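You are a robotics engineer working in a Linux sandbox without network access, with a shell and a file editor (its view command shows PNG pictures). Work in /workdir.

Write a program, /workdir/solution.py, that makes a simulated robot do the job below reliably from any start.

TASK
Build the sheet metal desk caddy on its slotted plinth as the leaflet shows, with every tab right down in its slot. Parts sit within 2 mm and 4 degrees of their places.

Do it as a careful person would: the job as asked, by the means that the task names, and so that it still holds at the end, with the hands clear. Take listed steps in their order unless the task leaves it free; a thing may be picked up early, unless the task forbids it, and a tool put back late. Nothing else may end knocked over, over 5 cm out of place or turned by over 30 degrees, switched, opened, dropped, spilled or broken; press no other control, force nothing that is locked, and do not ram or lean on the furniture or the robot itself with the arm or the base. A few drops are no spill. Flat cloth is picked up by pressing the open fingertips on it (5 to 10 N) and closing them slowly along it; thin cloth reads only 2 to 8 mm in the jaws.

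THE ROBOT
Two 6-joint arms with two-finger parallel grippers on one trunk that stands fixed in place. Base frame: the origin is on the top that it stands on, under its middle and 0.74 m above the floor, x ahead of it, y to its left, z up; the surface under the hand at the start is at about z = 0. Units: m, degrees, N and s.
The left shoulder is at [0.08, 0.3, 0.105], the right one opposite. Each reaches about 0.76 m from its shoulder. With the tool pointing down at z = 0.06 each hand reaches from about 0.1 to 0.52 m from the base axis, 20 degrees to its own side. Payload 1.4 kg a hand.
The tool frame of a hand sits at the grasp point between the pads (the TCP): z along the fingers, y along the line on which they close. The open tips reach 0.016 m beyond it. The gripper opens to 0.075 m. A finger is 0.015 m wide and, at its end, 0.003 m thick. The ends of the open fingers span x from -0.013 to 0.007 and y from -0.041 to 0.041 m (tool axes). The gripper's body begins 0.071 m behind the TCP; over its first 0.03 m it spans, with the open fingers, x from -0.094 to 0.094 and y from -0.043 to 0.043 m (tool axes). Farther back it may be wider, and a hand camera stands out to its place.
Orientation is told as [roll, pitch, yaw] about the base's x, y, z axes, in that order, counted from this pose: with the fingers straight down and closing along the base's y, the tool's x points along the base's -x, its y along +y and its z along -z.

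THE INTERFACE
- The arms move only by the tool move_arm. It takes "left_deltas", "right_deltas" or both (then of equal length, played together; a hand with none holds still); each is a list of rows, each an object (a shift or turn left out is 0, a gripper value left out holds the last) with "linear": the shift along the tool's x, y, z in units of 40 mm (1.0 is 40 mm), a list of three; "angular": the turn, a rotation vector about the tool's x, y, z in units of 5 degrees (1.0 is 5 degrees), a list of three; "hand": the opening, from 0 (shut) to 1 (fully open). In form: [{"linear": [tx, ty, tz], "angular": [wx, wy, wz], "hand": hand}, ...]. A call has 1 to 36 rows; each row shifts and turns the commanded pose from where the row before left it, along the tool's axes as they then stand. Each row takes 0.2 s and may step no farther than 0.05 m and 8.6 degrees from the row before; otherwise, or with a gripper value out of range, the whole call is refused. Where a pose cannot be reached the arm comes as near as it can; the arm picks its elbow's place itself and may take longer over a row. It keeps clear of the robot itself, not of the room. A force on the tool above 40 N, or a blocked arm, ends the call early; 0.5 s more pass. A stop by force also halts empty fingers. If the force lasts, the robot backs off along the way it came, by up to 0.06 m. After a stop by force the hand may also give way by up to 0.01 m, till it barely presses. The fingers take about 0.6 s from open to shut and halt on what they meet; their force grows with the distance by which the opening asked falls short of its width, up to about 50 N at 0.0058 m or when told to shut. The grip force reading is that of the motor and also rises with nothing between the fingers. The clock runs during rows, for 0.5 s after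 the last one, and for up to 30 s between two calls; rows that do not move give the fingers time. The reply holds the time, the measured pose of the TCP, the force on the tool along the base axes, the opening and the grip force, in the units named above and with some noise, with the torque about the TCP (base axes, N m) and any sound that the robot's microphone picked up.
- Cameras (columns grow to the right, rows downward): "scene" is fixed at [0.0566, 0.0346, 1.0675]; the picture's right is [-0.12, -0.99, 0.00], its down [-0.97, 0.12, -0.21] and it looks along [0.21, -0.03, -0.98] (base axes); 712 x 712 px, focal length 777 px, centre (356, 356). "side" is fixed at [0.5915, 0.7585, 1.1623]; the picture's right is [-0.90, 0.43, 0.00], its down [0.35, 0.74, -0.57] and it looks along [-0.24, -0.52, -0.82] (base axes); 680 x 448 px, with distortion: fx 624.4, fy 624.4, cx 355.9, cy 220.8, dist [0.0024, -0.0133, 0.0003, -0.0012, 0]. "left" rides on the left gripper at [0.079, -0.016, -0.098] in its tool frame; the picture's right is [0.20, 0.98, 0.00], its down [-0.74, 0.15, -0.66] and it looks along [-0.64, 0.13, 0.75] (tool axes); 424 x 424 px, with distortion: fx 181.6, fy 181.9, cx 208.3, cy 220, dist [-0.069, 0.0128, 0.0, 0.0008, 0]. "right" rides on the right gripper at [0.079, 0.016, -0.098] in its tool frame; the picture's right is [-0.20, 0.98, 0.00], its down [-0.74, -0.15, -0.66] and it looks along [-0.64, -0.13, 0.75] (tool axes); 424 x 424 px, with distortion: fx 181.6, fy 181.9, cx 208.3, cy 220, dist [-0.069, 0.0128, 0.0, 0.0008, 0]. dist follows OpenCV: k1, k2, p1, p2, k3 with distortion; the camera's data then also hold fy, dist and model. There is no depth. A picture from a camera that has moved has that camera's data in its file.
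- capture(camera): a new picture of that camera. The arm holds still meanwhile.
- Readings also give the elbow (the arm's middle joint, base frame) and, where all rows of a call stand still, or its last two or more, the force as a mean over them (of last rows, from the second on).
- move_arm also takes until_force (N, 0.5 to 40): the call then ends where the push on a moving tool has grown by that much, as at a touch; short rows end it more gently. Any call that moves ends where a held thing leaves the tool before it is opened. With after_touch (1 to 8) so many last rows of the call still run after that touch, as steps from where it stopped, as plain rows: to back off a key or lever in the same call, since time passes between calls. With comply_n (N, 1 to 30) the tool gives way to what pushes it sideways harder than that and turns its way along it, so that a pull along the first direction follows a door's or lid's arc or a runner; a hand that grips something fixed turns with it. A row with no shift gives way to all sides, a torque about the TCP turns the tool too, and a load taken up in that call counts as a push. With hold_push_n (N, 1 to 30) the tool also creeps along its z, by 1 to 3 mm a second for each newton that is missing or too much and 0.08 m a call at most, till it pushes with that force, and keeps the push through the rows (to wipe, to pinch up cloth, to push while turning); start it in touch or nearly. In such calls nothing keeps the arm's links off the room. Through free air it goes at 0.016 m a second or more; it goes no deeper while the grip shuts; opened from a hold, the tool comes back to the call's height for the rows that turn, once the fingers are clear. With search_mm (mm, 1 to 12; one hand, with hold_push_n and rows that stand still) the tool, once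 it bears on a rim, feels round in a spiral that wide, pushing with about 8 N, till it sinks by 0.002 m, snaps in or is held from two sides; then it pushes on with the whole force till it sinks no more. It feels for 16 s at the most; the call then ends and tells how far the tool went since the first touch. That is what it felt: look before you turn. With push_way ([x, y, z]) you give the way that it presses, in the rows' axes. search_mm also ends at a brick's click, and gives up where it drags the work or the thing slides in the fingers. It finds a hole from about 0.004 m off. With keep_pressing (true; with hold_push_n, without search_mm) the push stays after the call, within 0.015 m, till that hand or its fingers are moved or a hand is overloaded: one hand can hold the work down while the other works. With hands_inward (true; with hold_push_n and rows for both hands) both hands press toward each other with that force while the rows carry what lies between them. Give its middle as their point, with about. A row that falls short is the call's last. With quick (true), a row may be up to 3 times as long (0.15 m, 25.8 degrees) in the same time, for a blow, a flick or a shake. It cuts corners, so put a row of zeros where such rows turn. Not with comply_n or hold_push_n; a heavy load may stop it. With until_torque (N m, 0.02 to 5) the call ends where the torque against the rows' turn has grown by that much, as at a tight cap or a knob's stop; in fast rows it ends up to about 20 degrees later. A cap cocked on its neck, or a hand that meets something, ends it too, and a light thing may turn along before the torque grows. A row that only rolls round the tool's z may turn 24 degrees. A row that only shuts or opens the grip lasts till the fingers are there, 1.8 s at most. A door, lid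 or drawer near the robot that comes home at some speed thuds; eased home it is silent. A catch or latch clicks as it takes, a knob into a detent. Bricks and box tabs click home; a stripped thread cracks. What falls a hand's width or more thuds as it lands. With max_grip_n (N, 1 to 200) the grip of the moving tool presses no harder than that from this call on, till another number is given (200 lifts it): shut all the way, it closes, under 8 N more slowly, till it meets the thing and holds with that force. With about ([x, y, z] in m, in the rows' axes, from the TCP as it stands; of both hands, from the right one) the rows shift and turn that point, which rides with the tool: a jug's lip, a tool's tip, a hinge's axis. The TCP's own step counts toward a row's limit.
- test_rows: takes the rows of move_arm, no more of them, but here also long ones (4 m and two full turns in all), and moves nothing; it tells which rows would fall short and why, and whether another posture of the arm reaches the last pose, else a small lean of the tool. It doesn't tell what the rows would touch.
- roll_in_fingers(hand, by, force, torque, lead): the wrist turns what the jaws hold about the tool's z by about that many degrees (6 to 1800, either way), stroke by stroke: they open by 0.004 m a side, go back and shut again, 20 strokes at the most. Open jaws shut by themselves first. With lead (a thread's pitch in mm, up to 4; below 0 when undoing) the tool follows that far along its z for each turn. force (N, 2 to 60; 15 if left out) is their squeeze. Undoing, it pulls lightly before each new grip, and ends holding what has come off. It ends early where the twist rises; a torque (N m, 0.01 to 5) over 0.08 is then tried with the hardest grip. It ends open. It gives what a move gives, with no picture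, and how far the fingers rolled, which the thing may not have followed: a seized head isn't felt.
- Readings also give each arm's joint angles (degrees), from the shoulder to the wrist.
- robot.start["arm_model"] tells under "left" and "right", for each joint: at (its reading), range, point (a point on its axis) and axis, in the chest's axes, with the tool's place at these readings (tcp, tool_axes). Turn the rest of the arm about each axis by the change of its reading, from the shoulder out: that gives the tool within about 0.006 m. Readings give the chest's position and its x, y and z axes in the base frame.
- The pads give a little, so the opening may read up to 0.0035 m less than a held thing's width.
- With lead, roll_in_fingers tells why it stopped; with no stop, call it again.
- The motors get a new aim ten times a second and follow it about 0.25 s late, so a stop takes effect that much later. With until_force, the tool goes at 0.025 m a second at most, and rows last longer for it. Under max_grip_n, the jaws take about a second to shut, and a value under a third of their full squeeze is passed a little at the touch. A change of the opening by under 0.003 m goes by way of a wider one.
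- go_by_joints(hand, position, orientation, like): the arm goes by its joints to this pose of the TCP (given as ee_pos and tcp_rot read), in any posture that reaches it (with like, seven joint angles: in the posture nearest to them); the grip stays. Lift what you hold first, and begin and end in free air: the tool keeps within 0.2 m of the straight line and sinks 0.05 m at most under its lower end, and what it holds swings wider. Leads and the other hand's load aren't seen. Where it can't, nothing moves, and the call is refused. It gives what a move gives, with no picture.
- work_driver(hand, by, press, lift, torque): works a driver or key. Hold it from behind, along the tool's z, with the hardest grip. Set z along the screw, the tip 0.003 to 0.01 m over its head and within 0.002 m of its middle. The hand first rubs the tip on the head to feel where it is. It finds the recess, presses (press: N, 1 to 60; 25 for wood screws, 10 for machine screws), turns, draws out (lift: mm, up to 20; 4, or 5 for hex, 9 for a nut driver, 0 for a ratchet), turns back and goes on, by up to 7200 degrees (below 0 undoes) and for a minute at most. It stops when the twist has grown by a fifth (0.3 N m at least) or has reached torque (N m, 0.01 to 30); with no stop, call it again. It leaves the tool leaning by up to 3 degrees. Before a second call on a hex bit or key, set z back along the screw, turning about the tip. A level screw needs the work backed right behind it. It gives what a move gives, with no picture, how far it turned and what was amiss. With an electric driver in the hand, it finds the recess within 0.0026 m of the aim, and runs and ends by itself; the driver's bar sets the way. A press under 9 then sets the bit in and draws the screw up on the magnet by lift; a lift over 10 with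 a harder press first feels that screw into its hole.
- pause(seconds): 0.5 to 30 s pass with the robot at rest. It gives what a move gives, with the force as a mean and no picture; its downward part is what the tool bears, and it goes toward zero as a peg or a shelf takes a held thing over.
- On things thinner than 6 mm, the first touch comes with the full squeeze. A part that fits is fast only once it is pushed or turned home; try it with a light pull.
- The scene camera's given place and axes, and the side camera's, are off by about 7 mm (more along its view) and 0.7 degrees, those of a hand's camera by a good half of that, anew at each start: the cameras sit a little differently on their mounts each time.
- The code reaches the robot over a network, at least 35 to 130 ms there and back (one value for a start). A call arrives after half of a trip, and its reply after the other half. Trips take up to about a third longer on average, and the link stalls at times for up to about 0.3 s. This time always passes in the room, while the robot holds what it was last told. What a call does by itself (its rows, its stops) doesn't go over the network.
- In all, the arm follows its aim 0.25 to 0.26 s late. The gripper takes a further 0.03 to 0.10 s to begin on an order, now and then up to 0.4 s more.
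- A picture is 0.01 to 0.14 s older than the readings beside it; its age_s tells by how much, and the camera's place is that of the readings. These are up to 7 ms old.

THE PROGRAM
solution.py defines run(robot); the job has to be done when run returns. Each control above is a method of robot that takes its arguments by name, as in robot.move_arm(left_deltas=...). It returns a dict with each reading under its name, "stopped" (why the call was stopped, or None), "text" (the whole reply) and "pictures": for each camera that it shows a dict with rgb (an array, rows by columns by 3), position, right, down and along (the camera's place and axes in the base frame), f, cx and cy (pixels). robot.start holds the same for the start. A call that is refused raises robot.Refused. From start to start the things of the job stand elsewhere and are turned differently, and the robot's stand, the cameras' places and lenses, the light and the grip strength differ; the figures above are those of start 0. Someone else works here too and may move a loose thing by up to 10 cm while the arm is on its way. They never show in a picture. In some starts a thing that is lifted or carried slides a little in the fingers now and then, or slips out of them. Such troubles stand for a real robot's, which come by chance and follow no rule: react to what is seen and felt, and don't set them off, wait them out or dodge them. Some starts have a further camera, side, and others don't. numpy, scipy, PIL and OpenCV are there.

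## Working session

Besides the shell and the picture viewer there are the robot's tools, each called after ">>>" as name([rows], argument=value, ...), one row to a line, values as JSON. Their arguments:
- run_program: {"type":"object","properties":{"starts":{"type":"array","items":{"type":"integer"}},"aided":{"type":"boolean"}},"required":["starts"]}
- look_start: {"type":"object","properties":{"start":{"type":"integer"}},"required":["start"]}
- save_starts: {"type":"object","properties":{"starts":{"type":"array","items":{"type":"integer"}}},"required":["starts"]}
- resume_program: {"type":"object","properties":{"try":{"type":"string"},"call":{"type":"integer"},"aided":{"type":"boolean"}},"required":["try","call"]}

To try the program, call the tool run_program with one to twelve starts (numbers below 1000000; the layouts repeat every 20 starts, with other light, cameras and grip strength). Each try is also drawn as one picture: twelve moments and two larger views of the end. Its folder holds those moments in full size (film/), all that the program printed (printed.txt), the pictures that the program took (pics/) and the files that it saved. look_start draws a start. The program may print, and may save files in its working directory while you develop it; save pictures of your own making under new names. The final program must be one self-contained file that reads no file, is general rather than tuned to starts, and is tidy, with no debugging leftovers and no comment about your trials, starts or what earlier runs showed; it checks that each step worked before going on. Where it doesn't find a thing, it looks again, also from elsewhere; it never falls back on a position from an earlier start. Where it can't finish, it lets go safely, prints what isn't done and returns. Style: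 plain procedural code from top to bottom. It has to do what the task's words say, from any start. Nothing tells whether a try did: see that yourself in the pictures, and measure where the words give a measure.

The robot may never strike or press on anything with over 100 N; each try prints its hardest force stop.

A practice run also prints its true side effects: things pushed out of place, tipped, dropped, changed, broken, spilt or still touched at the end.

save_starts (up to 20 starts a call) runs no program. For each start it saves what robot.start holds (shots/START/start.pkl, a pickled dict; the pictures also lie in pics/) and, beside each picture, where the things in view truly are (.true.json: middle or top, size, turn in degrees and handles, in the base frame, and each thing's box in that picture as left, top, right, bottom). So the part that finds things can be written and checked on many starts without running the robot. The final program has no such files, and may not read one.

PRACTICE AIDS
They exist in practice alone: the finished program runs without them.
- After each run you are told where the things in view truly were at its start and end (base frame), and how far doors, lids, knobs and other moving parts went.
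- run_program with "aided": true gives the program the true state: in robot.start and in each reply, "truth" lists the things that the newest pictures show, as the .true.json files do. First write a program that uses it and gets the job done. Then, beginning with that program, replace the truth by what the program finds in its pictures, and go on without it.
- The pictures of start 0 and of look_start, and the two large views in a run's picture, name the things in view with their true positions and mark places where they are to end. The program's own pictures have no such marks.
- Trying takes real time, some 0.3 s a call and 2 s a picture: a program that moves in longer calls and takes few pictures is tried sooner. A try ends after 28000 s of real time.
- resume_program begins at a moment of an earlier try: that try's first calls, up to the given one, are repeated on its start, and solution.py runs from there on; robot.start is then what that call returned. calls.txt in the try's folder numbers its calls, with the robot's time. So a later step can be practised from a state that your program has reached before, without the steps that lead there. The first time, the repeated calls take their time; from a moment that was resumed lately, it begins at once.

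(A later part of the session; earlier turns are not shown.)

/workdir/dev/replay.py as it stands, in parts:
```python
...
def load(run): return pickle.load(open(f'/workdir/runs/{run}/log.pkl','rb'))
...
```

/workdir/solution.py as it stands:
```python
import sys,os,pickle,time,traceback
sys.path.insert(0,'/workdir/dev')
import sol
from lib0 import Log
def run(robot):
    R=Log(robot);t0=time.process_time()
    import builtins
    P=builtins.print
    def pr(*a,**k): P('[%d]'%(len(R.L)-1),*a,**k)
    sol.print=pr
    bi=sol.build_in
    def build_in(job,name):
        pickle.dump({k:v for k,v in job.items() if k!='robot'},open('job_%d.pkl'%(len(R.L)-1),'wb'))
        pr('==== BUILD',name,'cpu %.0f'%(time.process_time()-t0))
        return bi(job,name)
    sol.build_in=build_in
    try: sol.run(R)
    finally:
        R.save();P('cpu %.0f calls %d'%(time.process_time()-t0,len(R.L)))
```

```bash
cd /workdir; ls runs/014_start0 runs/013_start0 runs/012_start0 | head -60; for r in 012 013 014; do echo == $r; head -c 3500 runs/${r}_start0/printed.txt; done; ls /tmp/*.py /tmp/src*
```

```text
runs/012_start0:
D.pkl
calls.txt
film
film.png
pics
printed.txt
solution.py

runs/013_start0:
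calls.txt
film
film.png
pics
printed.txt
solution.py

runs/014_start0:
calls.txt
film
film.png
pics
printed.txt
solution.py
== 012
== 013
EP 0 12 3 0.7 pecks 3
 -0.1  -0.9  12.4 >   0.3  -1.3   7.4 F[ 2.  -0.5  3.5]
 -0.5   0.1  13.2 >   0.2  -0.3   7.4 F[ 1.7 -1.5  4.8]
 -0.9   0.4  13.0 >   1.2  -0.3   1.7 F[ 0.  -0.1  0.5]
EP 1 15 4 0.7 pecks 1
  1.6   0.7  11.1 >   0.0  -0.5   3.5 F[-0.7  1.2 -0.4]
EP 2 12 8 0.7 pecks 1
 -0.1  -0.1  12.4 >   0.6  -0.7   4.2 F[ 0.  -0.3  1.3]
EP 3 15 2 0.7 pecks 2
 -0.7   0.6  12.6 >  -0.4  -0.7   7.8 F[ 3.5 -1.9  4.2]
 -0.3   1.2  16.6 >   1.2   0.2  -0.4 F[1.5 0.9 2.7]
EP 4 12 3 0.7 pecks 1
  0.7  -0.7  12.7 >   0.5  -0.2   3.7 F[ 0.9 -0.8 -0.6]
EP 5 15 4 0.7 pecks 3
  0.2  -0.2  12.7 >  -0.1  -0.1   7.7 F[ 0.9 -0.7  1.6]
 -0.5  -0.6  18.3 >   1.5  -1.0   7.3 F[ 2.1 -2.7  8. ]
 -1.7  -0.2  10.6 >   0.4  -0.7  -0.6 F[ 0.8 -1.5  1.3]
EP 6 12 8 0.7 pecks 8
 -1.2  -1.3  12.9 >  -0.2  -0.2   7.5 F[ 0.4 -0.4  2.3]
 -0.6   0.1  13.7 >   0.0  -0.1   7.2 F[0.6 0.9 3.8]
 -0.6  -0.2  11.2 >   0.5  -0.2   7.2 F[ 1.3 -0.6  4.9]
 -1.4   0.0  10.8 >   0.4   0.1   7.1 F[ 1.3 -1.5  4.5]
 -0.9   0.6  11.2 >   1.0  -0.4   7.3 F[ 2.4 -1.9  5.8]
 -1.2   0.7  10.9 >   0.4   0.1   7.3 F[ 1.4 -1.3  4.9]
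 -1.3   1.2   9.5 >   0.1   0.2   7.5 F[ 1.6 -1.3  4.5]
 -0.7   0.8  11.8 >   1.1   0.1   2.7 F[-0.1  0.6 -0.7]
EP 7 15 2 0.7 pecks 6
 -1.5  -1.0  11.9 >  -1.2  -1.0   7.5 F[ 1.7 -0.9  3.7]
  0.0  -0.7  17.1 >   1.8  -1.6   7.1 F[ 3.2 -1.8  8.9]
 -2.2   0.1  10.6 >   0.2  -0.4   7.0 F[ 1.1 -2.1  8.5]
 -1.4  -0.1  11.0 >   1.0  -0.6   7.4 F[ 1.5 -1.5  7.1]
 -2.4   0.1  11.7 >  -0.0  -0.3   7.1 F[ 2.2 -2.2  7.6]
 -2.1   0.7  10.4 >   0.6   0.9  -0.1 F[ 0.2 -0.2 -0.2]
EP 8 12 3 0.7 pecks 1
  0.3  -0.2  13.1 >   0.7  -0.6   4.2 F[ 1.8 -1.5 -0.4]
EP 9 15 4 0.7 pecks 3
 -0.9   0.5  12.3 >   0.2   0.1   7.6 F[ 1.5 -0.4  4. ]
 -0.1   0.4  15.6 >   1.4  -1.1   7.4 F[0.6 0.5 5.9]
 -1.0   0.2  12.8 >   0.2  -0.2  -0.6 F[ 1.4 -0.8  2.3]
EP 10 12 8 0.7 pecks 6
  1.3   0.3  13.5 >   0.2   0.4   7.2 F[ 2.2 -1.   3.4]
 -0.4   0.1  13.6 >   0.6  -0.5   7.5 F[ 2.5 -0.9  4.8]
  0.1   0.3  12.2 >  -0.1   0.5   7.4 F[ 1.5 -1.5  5.6]
 -0.5   0.3  11.1 >   0.7  -0.5   7.1 F[ 1.9 -0.8  8.8]
 -1.5   0.4  10.2 >  -0.5   0.1   7.5 F[ 1.6 -0.5  5.1]
 -1.1   0.2  11.5 >   0.5  -0.7   1.5 F[-0.2  0.7  0. ]
EP 11 15 2 0.7 pecks 1
 -0.3   0.4  11.8 >   0.5  -0.2   4.4 F[0.1 0.1 0.7]
EP 12 12 3 0.7 pecks 1
  1.1  -1.4  13.7 >   0.9  -0.2   4.1 F[ 0.3  0.4 -0.2]
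EP 13 15 4 0.7 pecks 10
  0.9  -0.7  13.1 >   0.5  -0.4   7.3 F[ 1.  -1.3  2.6]
 -0.8   0.8  16.0 >  -0.1  -0.1   7.2 F[ 3.3 -2.2  7.5]
 -1.6   1.1  11.1 >  -0.2   0.1   7.1 F[ 3.5 -2.8  8.2]
 -1.8   1.1  10.6 >   0.0   0.2   7.0 F[2.3 0.2 7.2]
 -0.5   0.2  11.9 >   1.5  -0.4   7.2 F[ 3.  -3.3  9.5]
 -1.5   0.4  10.5 >   0.2  -0.4   7.0 F[ 3.5 -1.8  7.2]
 -1.9   0.4  11.3 >  -0.0   0.2   6.9 F[1. 0. 8.]
 -1.9   0.3  10.8 >   0.6  -0.4   7.1 F[ 1.4 -1.9  8.1]
 -1.8   0.3  10.7 >   0.2   0.3   7.0 F[ 2.9 -1.5  6.6]
 -1.7   0.5  12.0 >   0.5  -0.1  -0.3 F[0.8 0.  2.7]
EP 14 12 8 0.7 pecks 2
  1.2  -0.4  13.1 >   0.3  -0.1   7.5 F[ 2.2 -0.1  5. ]
 -0.6  -0.4  14.6 >   0.5  -0.1   0.8 F[-0.7  0.   0.2]
EP 15 15 2 0.7 pecks 3
  0.0  -0.5  13.3 >   0.2   0.4   7.3 F[ 2.2 -1.9  3.2]
 -2.0   1.3  15.8 >  -0.0  -0.6   6.8 F[ 2.  -0.1  7.9]
 -1.7   0.8  11.6 >   1.0   0.2  -0.1 F[ 0.  -0.6  0.4]
[[ 3  1  1  2]
 [ 1  3  8  6]
 [ 1  3  6  1]
 [ 1 10  2  3]]
== 014
clock: 117.4
left_ee_pos: [0.2134, 0.0807, 0.1048]
left_tcp_rot: [-1.3, -0.8, -25.3]
left_ft_force: [0.5, 0.3, 2.2]
left_mean force: [0.89, -0.62, 1.75]
left_moment: [-0.05, -0.04, 0.05]
left_grip_width: 0.0017
left_grip_force: 50.0
left_joint angles: [50.5, 6.5, 0.0, 102.2, 70.0, 89.1, 25.2]
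left_elbow: [0.0916, 0.2591, 0.3676]
right_ee_pos: [0.2759, -0.3583, 0.2776]
right_tcp_rot: [0.1, -40.9, -14.9]
right_ft_force: [-0.7, 0.3, 0.2]
right_mean force: [0.18, 0.45, 0.03]
right_moment: [0.01, -0.01, -0.02]
right_grip_width: 0.075
right_grip_force: 0.0
right_joint angles: [-15.4, -27.9, 0.0, 95.2, 71.7, 89.6, -0.3]
right_elbow: [-0.038, -0.2748, 0.3386]
left joints allow a turn about the tool's z of: [150.0, -90.0]
chest position: [-0.0002, 0.0002, 0.1049]
chest axes: [[1.0, 0.0, 0.0], [0.0, 1.0, 0.0], [0.0, 0.0, 1.0]]
EP 0 8 8 2 pecks 4
  0.5  -1.5  13.5 >   0.7  -1.5   7.3 |  -0.2  -1.2   7.8 F[ 0.4 -1.1  0.2] [0.5 0.3 2.2]
 -1.5  -0.8  13.0 >   0.4  -1.3   7.3 |  -0.5  -1.0   8.0 F[ 1.  -1.1 -1.3] [ 1.1 -1.2  2.4]
 -0.9   0.3  12.5 >   0.2  -0.3   7.4 |  -0.5  -0.2   8.0 F[-0.1 -1.2 -2.1] [ 0.3 -2.2  1.5]
 -0.4   0.2  14.1 >   1.1  -0.5   4.9 |   1.0  -0.1   5.1 F[-0.9 -0.5 -2. ] [ 0.5  0.2 -0.8]
clock: 134.5
left_ee_pos: [0.2149, 0.082, 0.0968]
left_tcp_rot: [-1.4, -1.1, -25.0]
left_ft_force: [1.5, -1.2, 4.6]
left_mean force: [0.59, -1.0, 2.44]
left_moment: [0.09, 0.13, -0.03]
left_grip_width: 0.0017
left_grip_force: 50.5
left_joint angles: [50.1, 6.3, 0.0, 104.2, 67.9, 89.3, 25.1]
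left_elbow: [0.091, 0.2606, 0.3652]
right_ee_pos: [0.2758, -0.3583, 0.2777]
right_tcp_rot: [0.1, -40.9, -14.9]
right_ft_force: [0.6, 0.0, 0.8]
right_mean force: [0.29, 0.28, 0.0]
right_moment: [-0.07, -0.02, -0.03]
right_grip_width: 0.075
right_grip_force: 0.0
right_joint angles: [-15.4, -27.9, 0.0, 95.2, 71.8, 89.6, -0.3]
right_elbow: [-0.038, -0.2748, 0.3386]
left joints allow a turn about the tool's z of: [150.0, -90.0]
chest position: [-0.0002, 0.0002, 0.1049]
chest axes: [[1.0, 0.0, 0.0], [0.0, 1.0, 0.0], [0.0, 0.0, 1.0]]
EP 1 8 8 4 pecks 1
  0.6  -0.2  12.7 >   1.2  -0.6  -0.3 |   0.7   0.1  -0.3 F[ 0.  -0.5 -0.3] [ 1.5 -1.2  4.6]
EP 2 8 12 1 pecks 1
  0.7  -0.3  14.1 >   0.7  -1.0   5.4 |   0.7  -0.0   5.4 F[ 1.1 -0.9 -0.8] [ 0.5 -0.2 -0.7]
EP 3 8 8 2 pecks 1
  0.9  -0.4  13.1 >   0.7  -0.7   0.9 |   0.0  -0.0   0.0 F[ 0.9 -0.2  0.3] [-0.7  0.8 -0.2]
EP 4 8 8 4 pecks 11
 -0.4  -0.3  13.3 >   0.2  -1.4   7.4 |   0.0  -0.0   0.0 F[ 0.4 -0.5  0. ] [ 1.1 -0.9  5.4]
 -1.1  -0.3  11.5 >  -0.4  -0.6   7.3 |  -0.0  -0.0   0.0 F[-0.2  0.7 -1.1] [ 2.1 -1.7  4.2]
 -1.2   0.3  11.6 >  -0.0  -0.7   7.2 |  -0.0  -0.0   0.0 F[-0.9  1.  -0.6] [ 1.8 -0.9  4.2]
 -0.3   0.3  12.5 >   0.8  -0.6   7.2 |   0.0  -0.0   0.0 F[-0.2  1.1 -1.8] [ 0.7 -2.   4.4]
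 -1.1  -0.5  11.6 >  -0.5  -0.5   7.1 |  -0.0  -0.0   0.0 F[-0.5  0.1 -1.1] [ 2.1 -0.7  4.8]
 -1.0   0.6  11.4 >   0.6  -0.3   7.1 |   0.0  -0.0   0.0 F[-1.8  1.5 -2. ] [ 1.  -1.1  6. ]
 -1.1   0.3  11.0 >   0.2   0.2   7.2 |   0.0   0.0   0.0 F[-0.1  0.5 -1.9] [-1.   0.6  2.5]
 -0.9   0.1  11.7 >   0.3  -0.8   7.2 |   0.0  -0.0   0.0 F[-0.7  0.4 -0.7] [0.5 0.3 3.5]
 -0.7  -0.2  12.5 >   0.6  -1.0   7.1 |   0.0  -0.0   0.0 F[-0.9  1.  -1.8] [ 1.  -1.6  5.5]
 -1.7   0.5  10.9 >  -0.2  -0.1   7.4 |  -0.0  -0.0   0.0 F[-0.4  0.8 -1.5] [ 1.6 -1.   3.5]
 -0.9   0.5  11.6 >   0.4  -0.1  -1.0 |   0.0  -0.0  -0.0 F[-0.2  0.6 -1.5] [ 0.9 -0.1  4.4]
EP 5 8 12 1 pecks 15
  0.7  -0.4  14.0 >   1.3  -1.4   7.5 |   0.0  -0.0   0.0 F[/tmp/prof.py

/tmp/src_016:
a_geo.py
b_arm.py
c_fit.py
d_find.py
e_room.py
f_plan.py
g_move.py
h_job.py

/tmp/src_017pre:
a_geo.py
b_arm.py
c_fit.py
d_find.py
e_room.py
f_plan.py
g_move.py
h_job.py
```

```bash
cd /workdir; cat runs/013_start0/solution.py; cat runs/014_start0/solution.py; grep -v -E "^(left|right|chest|clock)" runs/014_start0/printed.txt | cut -c1-75 | sed -n 18,140p
```

```text
import sys,os,io,contextlib
sys.path.insert(0,'/workdir/dev')
from sol import *
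from lib0 import Log
import pickle
def quiet(f,*a):
    with contextlib.redirect_stdout(io.StringIO()): return f(*a)
def run(robot):
    R=Log(robot);rng=np.random.default_rng(0)
    job=pickle.load(open('/workdir/runs/007_start0/job.pkl','rb'));job['robot']=R
    held=job['held'];hand=held['hand'];arm=job[hand];B=arm['base'];tips=MODEL[held['name']]['tips']
    def move(a,b,n,**k):
        T=tool_of(arm);q=joints_for(B,T@inv(held['grasp'])@inv(a)@b@held['grasp'])
        P=tool_at(B,np.linspace(arm['q'],q,n+1)-arm['offsets'])
        return send(job,hand,[{'linear':(d[:3]/.04).tolist(),'angular':(d[3:]/5/DEG).tolist()} for d in (untwist(inv(x)@y) for x,y in zip(P,P[1:]))],**k)
    def err(p): return (apply(p,tips)-tips).mean(0)
    res=[]
    for ep,(D,n,g) in enumerate([(12,3,.7),(15,4,.7),(12,8,.7),(15,2,.7)]*4):
        pose=quiet(sight,job)
        move(pose,shift(*rng.normal(0,1.5*MM,2),HOVER+6*MM),3)
        pose=quiet(sight,job);anchor=pose@held['grasp']@inv(tool_of(arm))
        felt=lambda:anchor@tool_of(arm)@inv(held['grasp'])
        move(pose,shift(z=HOVER),3)
        out=[]
        for k in range(20):
            p=felt();h=err(p)
            if k==0: move(p,shift(z=TAB-5*MM),n)
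            else: move(p,shift(z=TAB-h[2]-(D-3)*MM)@p,n)
            p=felt();e=err(p)
            out.append('%5.1f %5.1f %5.1f > %5.1f %5.1f %5.1f F%s'%(*h/MM,*e/MM,arm['force']))
            if e[2]<TAB-2*MM: break
            v=untwist(p);c=shift(-g*e[0],-g*e[1],D*MM)@twist(np.r_[0,0,0,-.5*v[3:]])
            move(p,shift(*(c[:3,3]+e))@frame(c[:3,:3],[0,0,0])@shift(*-e)@p,3)
        print('EP',ep,D,n,g,'pecks',k+1);print('\n'.join(out));res.append(k+1)
        p=felt();move(p,shift(z=HOVER+10*MM-err(p)[2])@p,4)
    print(np.array(res).reshape(-1,4))
import sys,os,io,contextlib
sys.path.insert(0,'/workdir/dev')
from sol import *
from lib0 import Log
import pickle
def quiet(f,*a):
    with contextlib.redirect_stdout(io.StringIO()): return f(*a)
def run(robot):
    R=Log(robot);rng=np.random.default_rng(0)
    job=pickle.load(open('/workdir/runs/007_start0/job.pkl','rb'));job['robot']=R
    held=job['held'];hand=held['hand'];arm=job[hand];B=arm['base'];tips=MODEL[held['name']]['tips']
    def move(a,b,n,**k):
        T=tool_of(arm);q=joints_for(B,T@inv(held['grasp'])@inv(a)@b@held['grasp'])
        P=tool_at(B,np.linspace(arm['q'],q,n+1)-arm['offsets'])
        return send(job,hand,[{'linear':(d[:3]/.04).tolist(),'angular':(d[3:]/5/DEG).tolist()} for d in (untwist(inv(x)@y) for x,y in zip(P,P[1:]))],**k)
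    def err(p): return (apply(p,tips)-tips).mean(0)
    res=[]
    for ep,(D,n,F) in enumerate([(8,8,2),(8,8,4),(8,12,1)]*4):
        pose=quiet(sight,job)
        move(pose,shift(*rng.normal(0,1.5*MM,2),HOVER+6*MM),3)
        pose=quiet(sight,job);anchor=pose@held['grasp']@inv(tool_of(arm))
        felt=lambda:anchor@tool_of(arm)@inv(held['grasp'])
        move(pose,shift(z=HOVER),3)
        out=[];g=.7
        for k in range(15):
            p=felt();h=err(p);f0=arm['force']
            send(job,hand,[{}]*n,hold_push_n=F,push_way=(-tool_of(arm)[2,:3]).tolist())
            if ep<2 and k==0: print(job['reply']['text'][:900])
            p=felt();e=err(p);s=err(quiet(sight,job)) if ep<3 else e*0
            out.append('%5.1f %5.1f %5.1f > %5.1f %5.1f %5.1f | %5.1f %5.1f %5.1f F%s %s'%(*h/MM,*e/MM,*s/MM,f0,arm['force']))
            if e[2]<TAB-2*MM: break
            v=untwist(p);c=shift(-g*e[0],-g*e[1],(D+4)*MM)@twist(np.r_[0,0,0,-.5*v[3:]])
            move(p,shift(*(c[:3,3]+e))@frame(c[:3,:3],[0,0,0])@shift(*-e)@p,3)
        print('EP',ep,D,n,F,'pecks',k+1);print('\n'.join(out));res.append(k+1)
        p=felt();move(p,shift(z=HOVER+10*MM-err(p)[2])@p,4)
    print(np.array(res).reshape(-1,3))
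 -1.0   0.6  11.4 >   0.6  -0.3   7.1 |   0.0  -0.0   0.0 F[-1.8  1.5 -2. ]
 -1.1   0.3  11.0 >   0.2   0.2   7.2 |   0.0   0.0   0.0 F[-0.1  0.5 -1.9]
 -0.9   0.1  11.7 >   0.3  -0.8   7.2 |   0.0  -0.0   0.0 F[-0.7  0.4 -0.7]
 -0.7  -0.2  12.5 >   0.6  -1.0   7.1 |   0.0  -0.0   0.0 F[-0.9  1.  -1.8]
 -1.7   0.5  10.9 >  -0.2  -0.1   7.4 |  -0.0  -0.0   0.0 F[-0.4  0.8 -1.5]
 -0.9   0.5  11.6 >   0.4  -0.1  -1.0 |   0.0  -0.0  -0.0 F[-0.2  0.6 -1.5]
EP 5 8 12 1 pecks 15
  0.7  -0.4  14.0 >   1.3  -1.4   7.5 |   0.0  -0.0   0.0 F[ 1.1 -1.7  0.1]
 -0.2   0.3  14.9 >   1.3  -0.8   8.9 |   0.0  -0.0   0.0 F[-1.1  0.4 -1.8]
 -1.3   0.3  16.6 >   0.3  -0.6  10.8 |   0.0  -0.0   0.0 F[-0.1 -0.6 -2. ]
 -0.5  -0.1  19.8 >   0.1  -0.9  12.4 |   0.0  -0.0   0.0 F[-0.3  1.  -1.3]
  0.0  -0.0  21.1 >   0.8  -0.7  13.7 |   0.0  -0.0   0.0 F[-0.4  1.5 -1.4]
 -0.1   0.3  23.0 >   0.3  -0.8  15.9 |   0.0  -0.0   0.0 F[-1.   1.1 -1. ]
 -0.2   0.5  23.9 >   0.8  -0.4  16.8 |   0.0  -0.0   0.0 F[-1.5  0.5 -1.9]
 -1.0   1.1  24.6 >   0.1  -0.2  17.6 |   0.0  -0.0   0.0 F[ 0.   0.3 -2.1]
 -0.7   0.6  26.1 >  -0.2   0.2  18.5 |  -0.0   0.0   0.0 F[ 0.   0.4 -0.6]
 -1.4   0.1  27.9 >  -0.6  -0.1  20.6 |  -0.0  -0.0   0.0 F[-0.7  0.7 -1.6]
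  0.4   0.6  30.0 >   0.9   0.0  22.5 |   0.0   0.0   0.0 F[-1.3  1.4 -2. ]
 -1.2   0.9  31.6 >  -1.0  -0.1  23.2 |  -0.0  -0.0   0.0 F[-1.5  0.7 -2.2]
 -0.1   0.2  31.6 >   0.6  -0.3  24.1 |   0.0  -0.0   0.0 F[-0.6 -0.3 -1.8]
 -0.5  -0.1  32.8 >   0.4  -0.5  25.8 |   0.0  -0.0   0.0 F[ 1.3 -0.9 -1.4]
 -0.6   0.3  35.4 >   0.4  -0.4  27.5 |   0.0  -0.0   0.0 F[-0.8  1.3 -1.9]
EP 6 8 8 2 pecks 3
  0.1  -1.1  12.5 >   0.5  -0.8   7.4 |   0.0  -0.0   0.0 F[-0.7  2.3 -1.2]
 -0.7   0.2  13.9 >   0.8  -0.6   7.3 |   0.0  -0.0   0.0 F[-0.4  0.6 -1.6]
 -0.2   0.2  13.0 >   0.3   0.1   3.1 |   0.0   0.0   0.0 F[ 0.   1.1 -1.7]
EP 7 8 8 4 pecks 6
 -1.0  -1.8  13.4 >  -0.6  -1.5   7.3 |  -0.0  -0.0   0.0 F[-0.4  0.2 -0.1]
 -1.6  -1.2  12.4 >   0.1  -1.2   7.2 |   0.0  -0.0   0.0 F[-1.5  2.5 -2.3]
 -1.2  -1.2  12.5 >  -0.3  -1.3   7.1 |  -0.0  -0.0   0.0 F[ 0.8 -0.4 -0.3]
 -1.0  -0.5  11.2 >  -0.2  -0.8   7.1 |  -0.0  -0.0   0.0 F[-1.2  1.8 -2.7]
 -0.9   0.2  11.2 >   0.4  -0.6   7.1 |   0.0  -0.0   0.0 F[-0.6  0.3 -0.8]
 -0.9   0.6  12.3 >   0.4  -0.2  -0.9 |   0.0  -0.0  -0.0 F[-1.2  1.1 -1.5]
EP 8 8 12 1 pecks 15
  0.1  -0.3  11.5 >   0.5  -0.2   7.7 |   0.0  -0.0   0.0 F[ 0.8 -1.2  1.2]
 -1.2   0.7  14.8 >   0.7  -0.5   8.1 |   0.0  -0.0   0.0 F[-0.1  0.2 -1.5]
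 -1.6   0.8  17.1 >   0.4   0.0  10.1 |   0.0   0.0   0.0 F[-0.3  1.6 -2.3]
 -0.2   0.5  18.6 >   0.6   0.2  10.8 |   0.0   0.0   0.0 F[-0.9  1.  -2.1]
 -0.6   0.1  19.9 >   0.7  -0.5  12.4 |   0.0  -0.0   0.0 F[-0.7  1.3 -3.1]
 -0.5   1.0  20.7 >   0.3  -0.3  13.2 |   0.0  -0.0   0.0 F[ 0.8 -1.  -1.5]
 -0.9   0.8  22.2 >   0.4   0.1  15.5 |   0.0   0.0   0.0 F[-0.4  0.1 -1.5]
 -2.1   0.1  24.2 >  -0.1  -0.1  16.8 |  -0.0  -0.0   0.0 F[-1.6  1.8 -3.6]
 -1.3   0.0  25.9 >   0.3   0.1  18.5 |   0.0   0.0   0.0 F[-0.1  0.5 -3. ]
 -0.8   0.1  27.7 >  -0.1  -0.9  19.9 |  -0.0  -0.0   0.0 F[-0.9  0.4 -1. ]
 -1.4   0.5  28.8 >  -0.7   0.2  21.5 |  -0.0   0.0   0.0 F[-1.2  0.2 -1.4]
 -0.9  -0.4  30.1 >  -0.2  -1.0  23.6 |  -0.0  -0.0   0.0 F[-0.3  1.2 -1.7]
 -0.8  -0.3  33.1 >   0.0  -0.3  24.9 |   0.0  -0.0   0.0 F[-0.7  0.8 -2.3]
 -0.2  -0.5  34.0 >   0.9  -0.7  26.7 |   0.0  -0.0   0.0 F[ 0.2  0.2 -2.6]
 -0.3  -0.2  35.3 >  -0.1  -0.8  27.5 |  -0.0  -0.0   0.0 F[-0.4  0.4 -1.3]
EP 9 8 8 2 pecks 1
  0.1   0.6  11.8 >   0.8   0.3  -0.4 |   0.0   0.0  -0.0 F[-0.6  0.  -1. ]
EP 10 8 8 4 pecks 6
  0.1   0.0  13.3 >   0.7  -0.0   7.3 |   0.0  -0.0   0.0 F[-2.5  1.6 -1.2]
 -0.1   0.6  11.7 >   0.4  -0.6   7.6 |   0.0  -0.0   0.0 F[-0.9  1.5 -2.3]
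 -0.6   0.5  12.7 >   0.7  -0.3   7.5 |   0.0  -0.0   0.0 F[-1.4  2.3 -2.4]
 -0.7   0.2  12.3 >   0.3  -0.1   7.5 |   0.0  -0.0   0.0 F[-2.2  2.4 -1.1]
 -0.6   0.1  12.0 >   0.4  -0.5   7.3 |   0.0  -0.0   0.0 F[-0.8 -0.1 -0.3]
 -0.9   0.4  12.0 >  -0.0  -0.6   2.5 |  -0.0  -0.0   0.0 F[-0.7  0.5 -2.1]
EP 11 8 12 1 pecks 15
 -1.8   0.9  11.3 >  -1.6   0.5   7.8 |  -0.0   0.0   0.0 F[ 1.8 -1.2  0.7]
 -1.7   1.2  16.2 >  -0.7  -0.2   8.4 |  -0.0  -0.0   0.0 F[-0.3  1.1 -1.7]
 -1.6   1.0  17.5 >   0.1   0.3  10.8 |   0.0   0.0   0.0 F[-0.7  0.4 -1.3]
 -1.1   0.9  19.5 >  -0.1   0.7  11.2 |  -0.0   0.0   0.0 F[-0.9  1.2 -1.4]
 -1.0   0.6  19.7 >   0.8  -0.2  12.3 |   0.0  -0.0   0.0 F[ 1.3  0.1 -1.4]
 -1.4   1.2  20.2 >   0.2   0.2  13.4 |   0.0   0.0   0.0 F[-0.6 -0.8 -1.6]
 -1.4   1.6  21.9 >   0.2   0.4  14.0 |   0.0   0.0   0.0 F[-1.4  0.  -2.7]
 -0.6   0.4  23.5 >  -0.3   0.3  16.1 |  -0.0   0.0   0.0 F[ 0.5  0.  -0.4]
 -0.2  -0.7  24.6 >   0.2  -1.6  17.5 |   0.0  -0.0   0.0 F[ 0.2 -0.5 -1.4]
 -0.2  -0.6  26.7 >   0.6  -0.8  19.1 |   0.0  -0.0   0.0 F[-0.5  0.3 -0.7]
 -1.0  -0.1  28.1 >   0.5  -1.3  22.7 |   0.0  -0.0   0.0 F[-2.4  1.4 -3. ]
 -0.5  -0.7  31.4 >   0.2  -0.9  23.9 |   0.0  -0.0   0.0 F[-0.2  1.3 -1.9]
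 -1.0   0.2  32.8 >   0.5  -0.8  26.0 |   0.0  -0.0   0.0 F[-1.5  0.8 -2.8]
 -1.2   0.0  33.8 >  -0.2  -0.1  27.0 |  -0.0  -0.0   0.0 F[-1.5  0.8 -1.1]
 -0.5  -1.1  36.4 >  -0.5  -0.5  28.3 |  -0.0  -0.0   0.0 F[ 0.5  0.3 -1.3]
[[ 4  1  1]
 [ 1 11 15]
 [ 3  6 15]
 [ 1  6 15]]
```

```bash
cd /workdir; cat > /tmp/w.py <<'E'
import sys;sys.path.insert(0,'/workdir/dev')
import pickle,collections,numpy as np
for run in ['015_start0','015_start2','016_start0','016_start1','016_start2','016_start3']:
    L=pickle.load(open(f'/workdir/runs/{run}/log.pkl','rb'))
    for h in ('left','right'):
        w=[(o[h+'_grip_width'],o[h+'_grip_force']) for n,k,o in L if h+'_grip_width' in o and o[h+'_grip_width']<.004]
        print(run,h,sorted(collections.Counter(x for x,f in w).items()),np.round(np.median([f for x,f in w]),1) if w else '')
    print(set(o['stopped'] for n,k,o in L if o.get('stopped')))
E
python /tmp/w.py; grep -n -B3 -A12 "travel stopped" runs/016_start3/printed.txt | cut -c1-170 | head -40
```

```text
015_start0 left [(0.0014, 14)] 50.1
015_start0 right [(0.0011, 13)] 50.2
set()
015_start2 left [(0.0014, 27)] 56.0
015_start2 right [(0.0012, 9)] 55.8
set()
016_start0 left [(0.0014, 10)] 50.0
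016_start0 right [(0.0009, 74), (0.0011, 1), (0.0012, 1), (0.0014, 10), (0.0015, 1)] 50.0
set()
016_start1 left [(0.0008, 19)] 59.9
016_start1 right [(0.0011, 41), (0.0012, 11)] 60.0
set()
016_start2 left [(0.0014, 11)] 56.0
016_start2 right [(0.0012, 21), (0.0013, 2)] 55.9
set()
016_start3 left [(0.0013, 9)] 55.3
016_start3 right [(0.0002, 2), (0.0014, 2)] 48.6
{'stopped in row 17 (right hand): the held thing left the tool; the commanded pose is now the measured one'}
33-[53] DEV down None [ 1.02  1.07 -4.04  0.51 -0.15  0.18]
34-[55] DEV lifted None 0.0014
35-[56] DEV held 0.88 219 [ 0.17  0.45 -1.62  0.18  0.17 -0.21]
36:[57] DEV travel stopped stopped in row 17 (right hand): the held thing left the tool; the commanded pose is now the measured one
37-[58] DEV held 0.42 98 [-2.18 -6.01 -3.05  5.94 -0.17  1.5 ]
38-[58] DEV dropped
39-[60] Not done: no grasp takes the note pocket to its seat
40-cpu 31 calls 61
```

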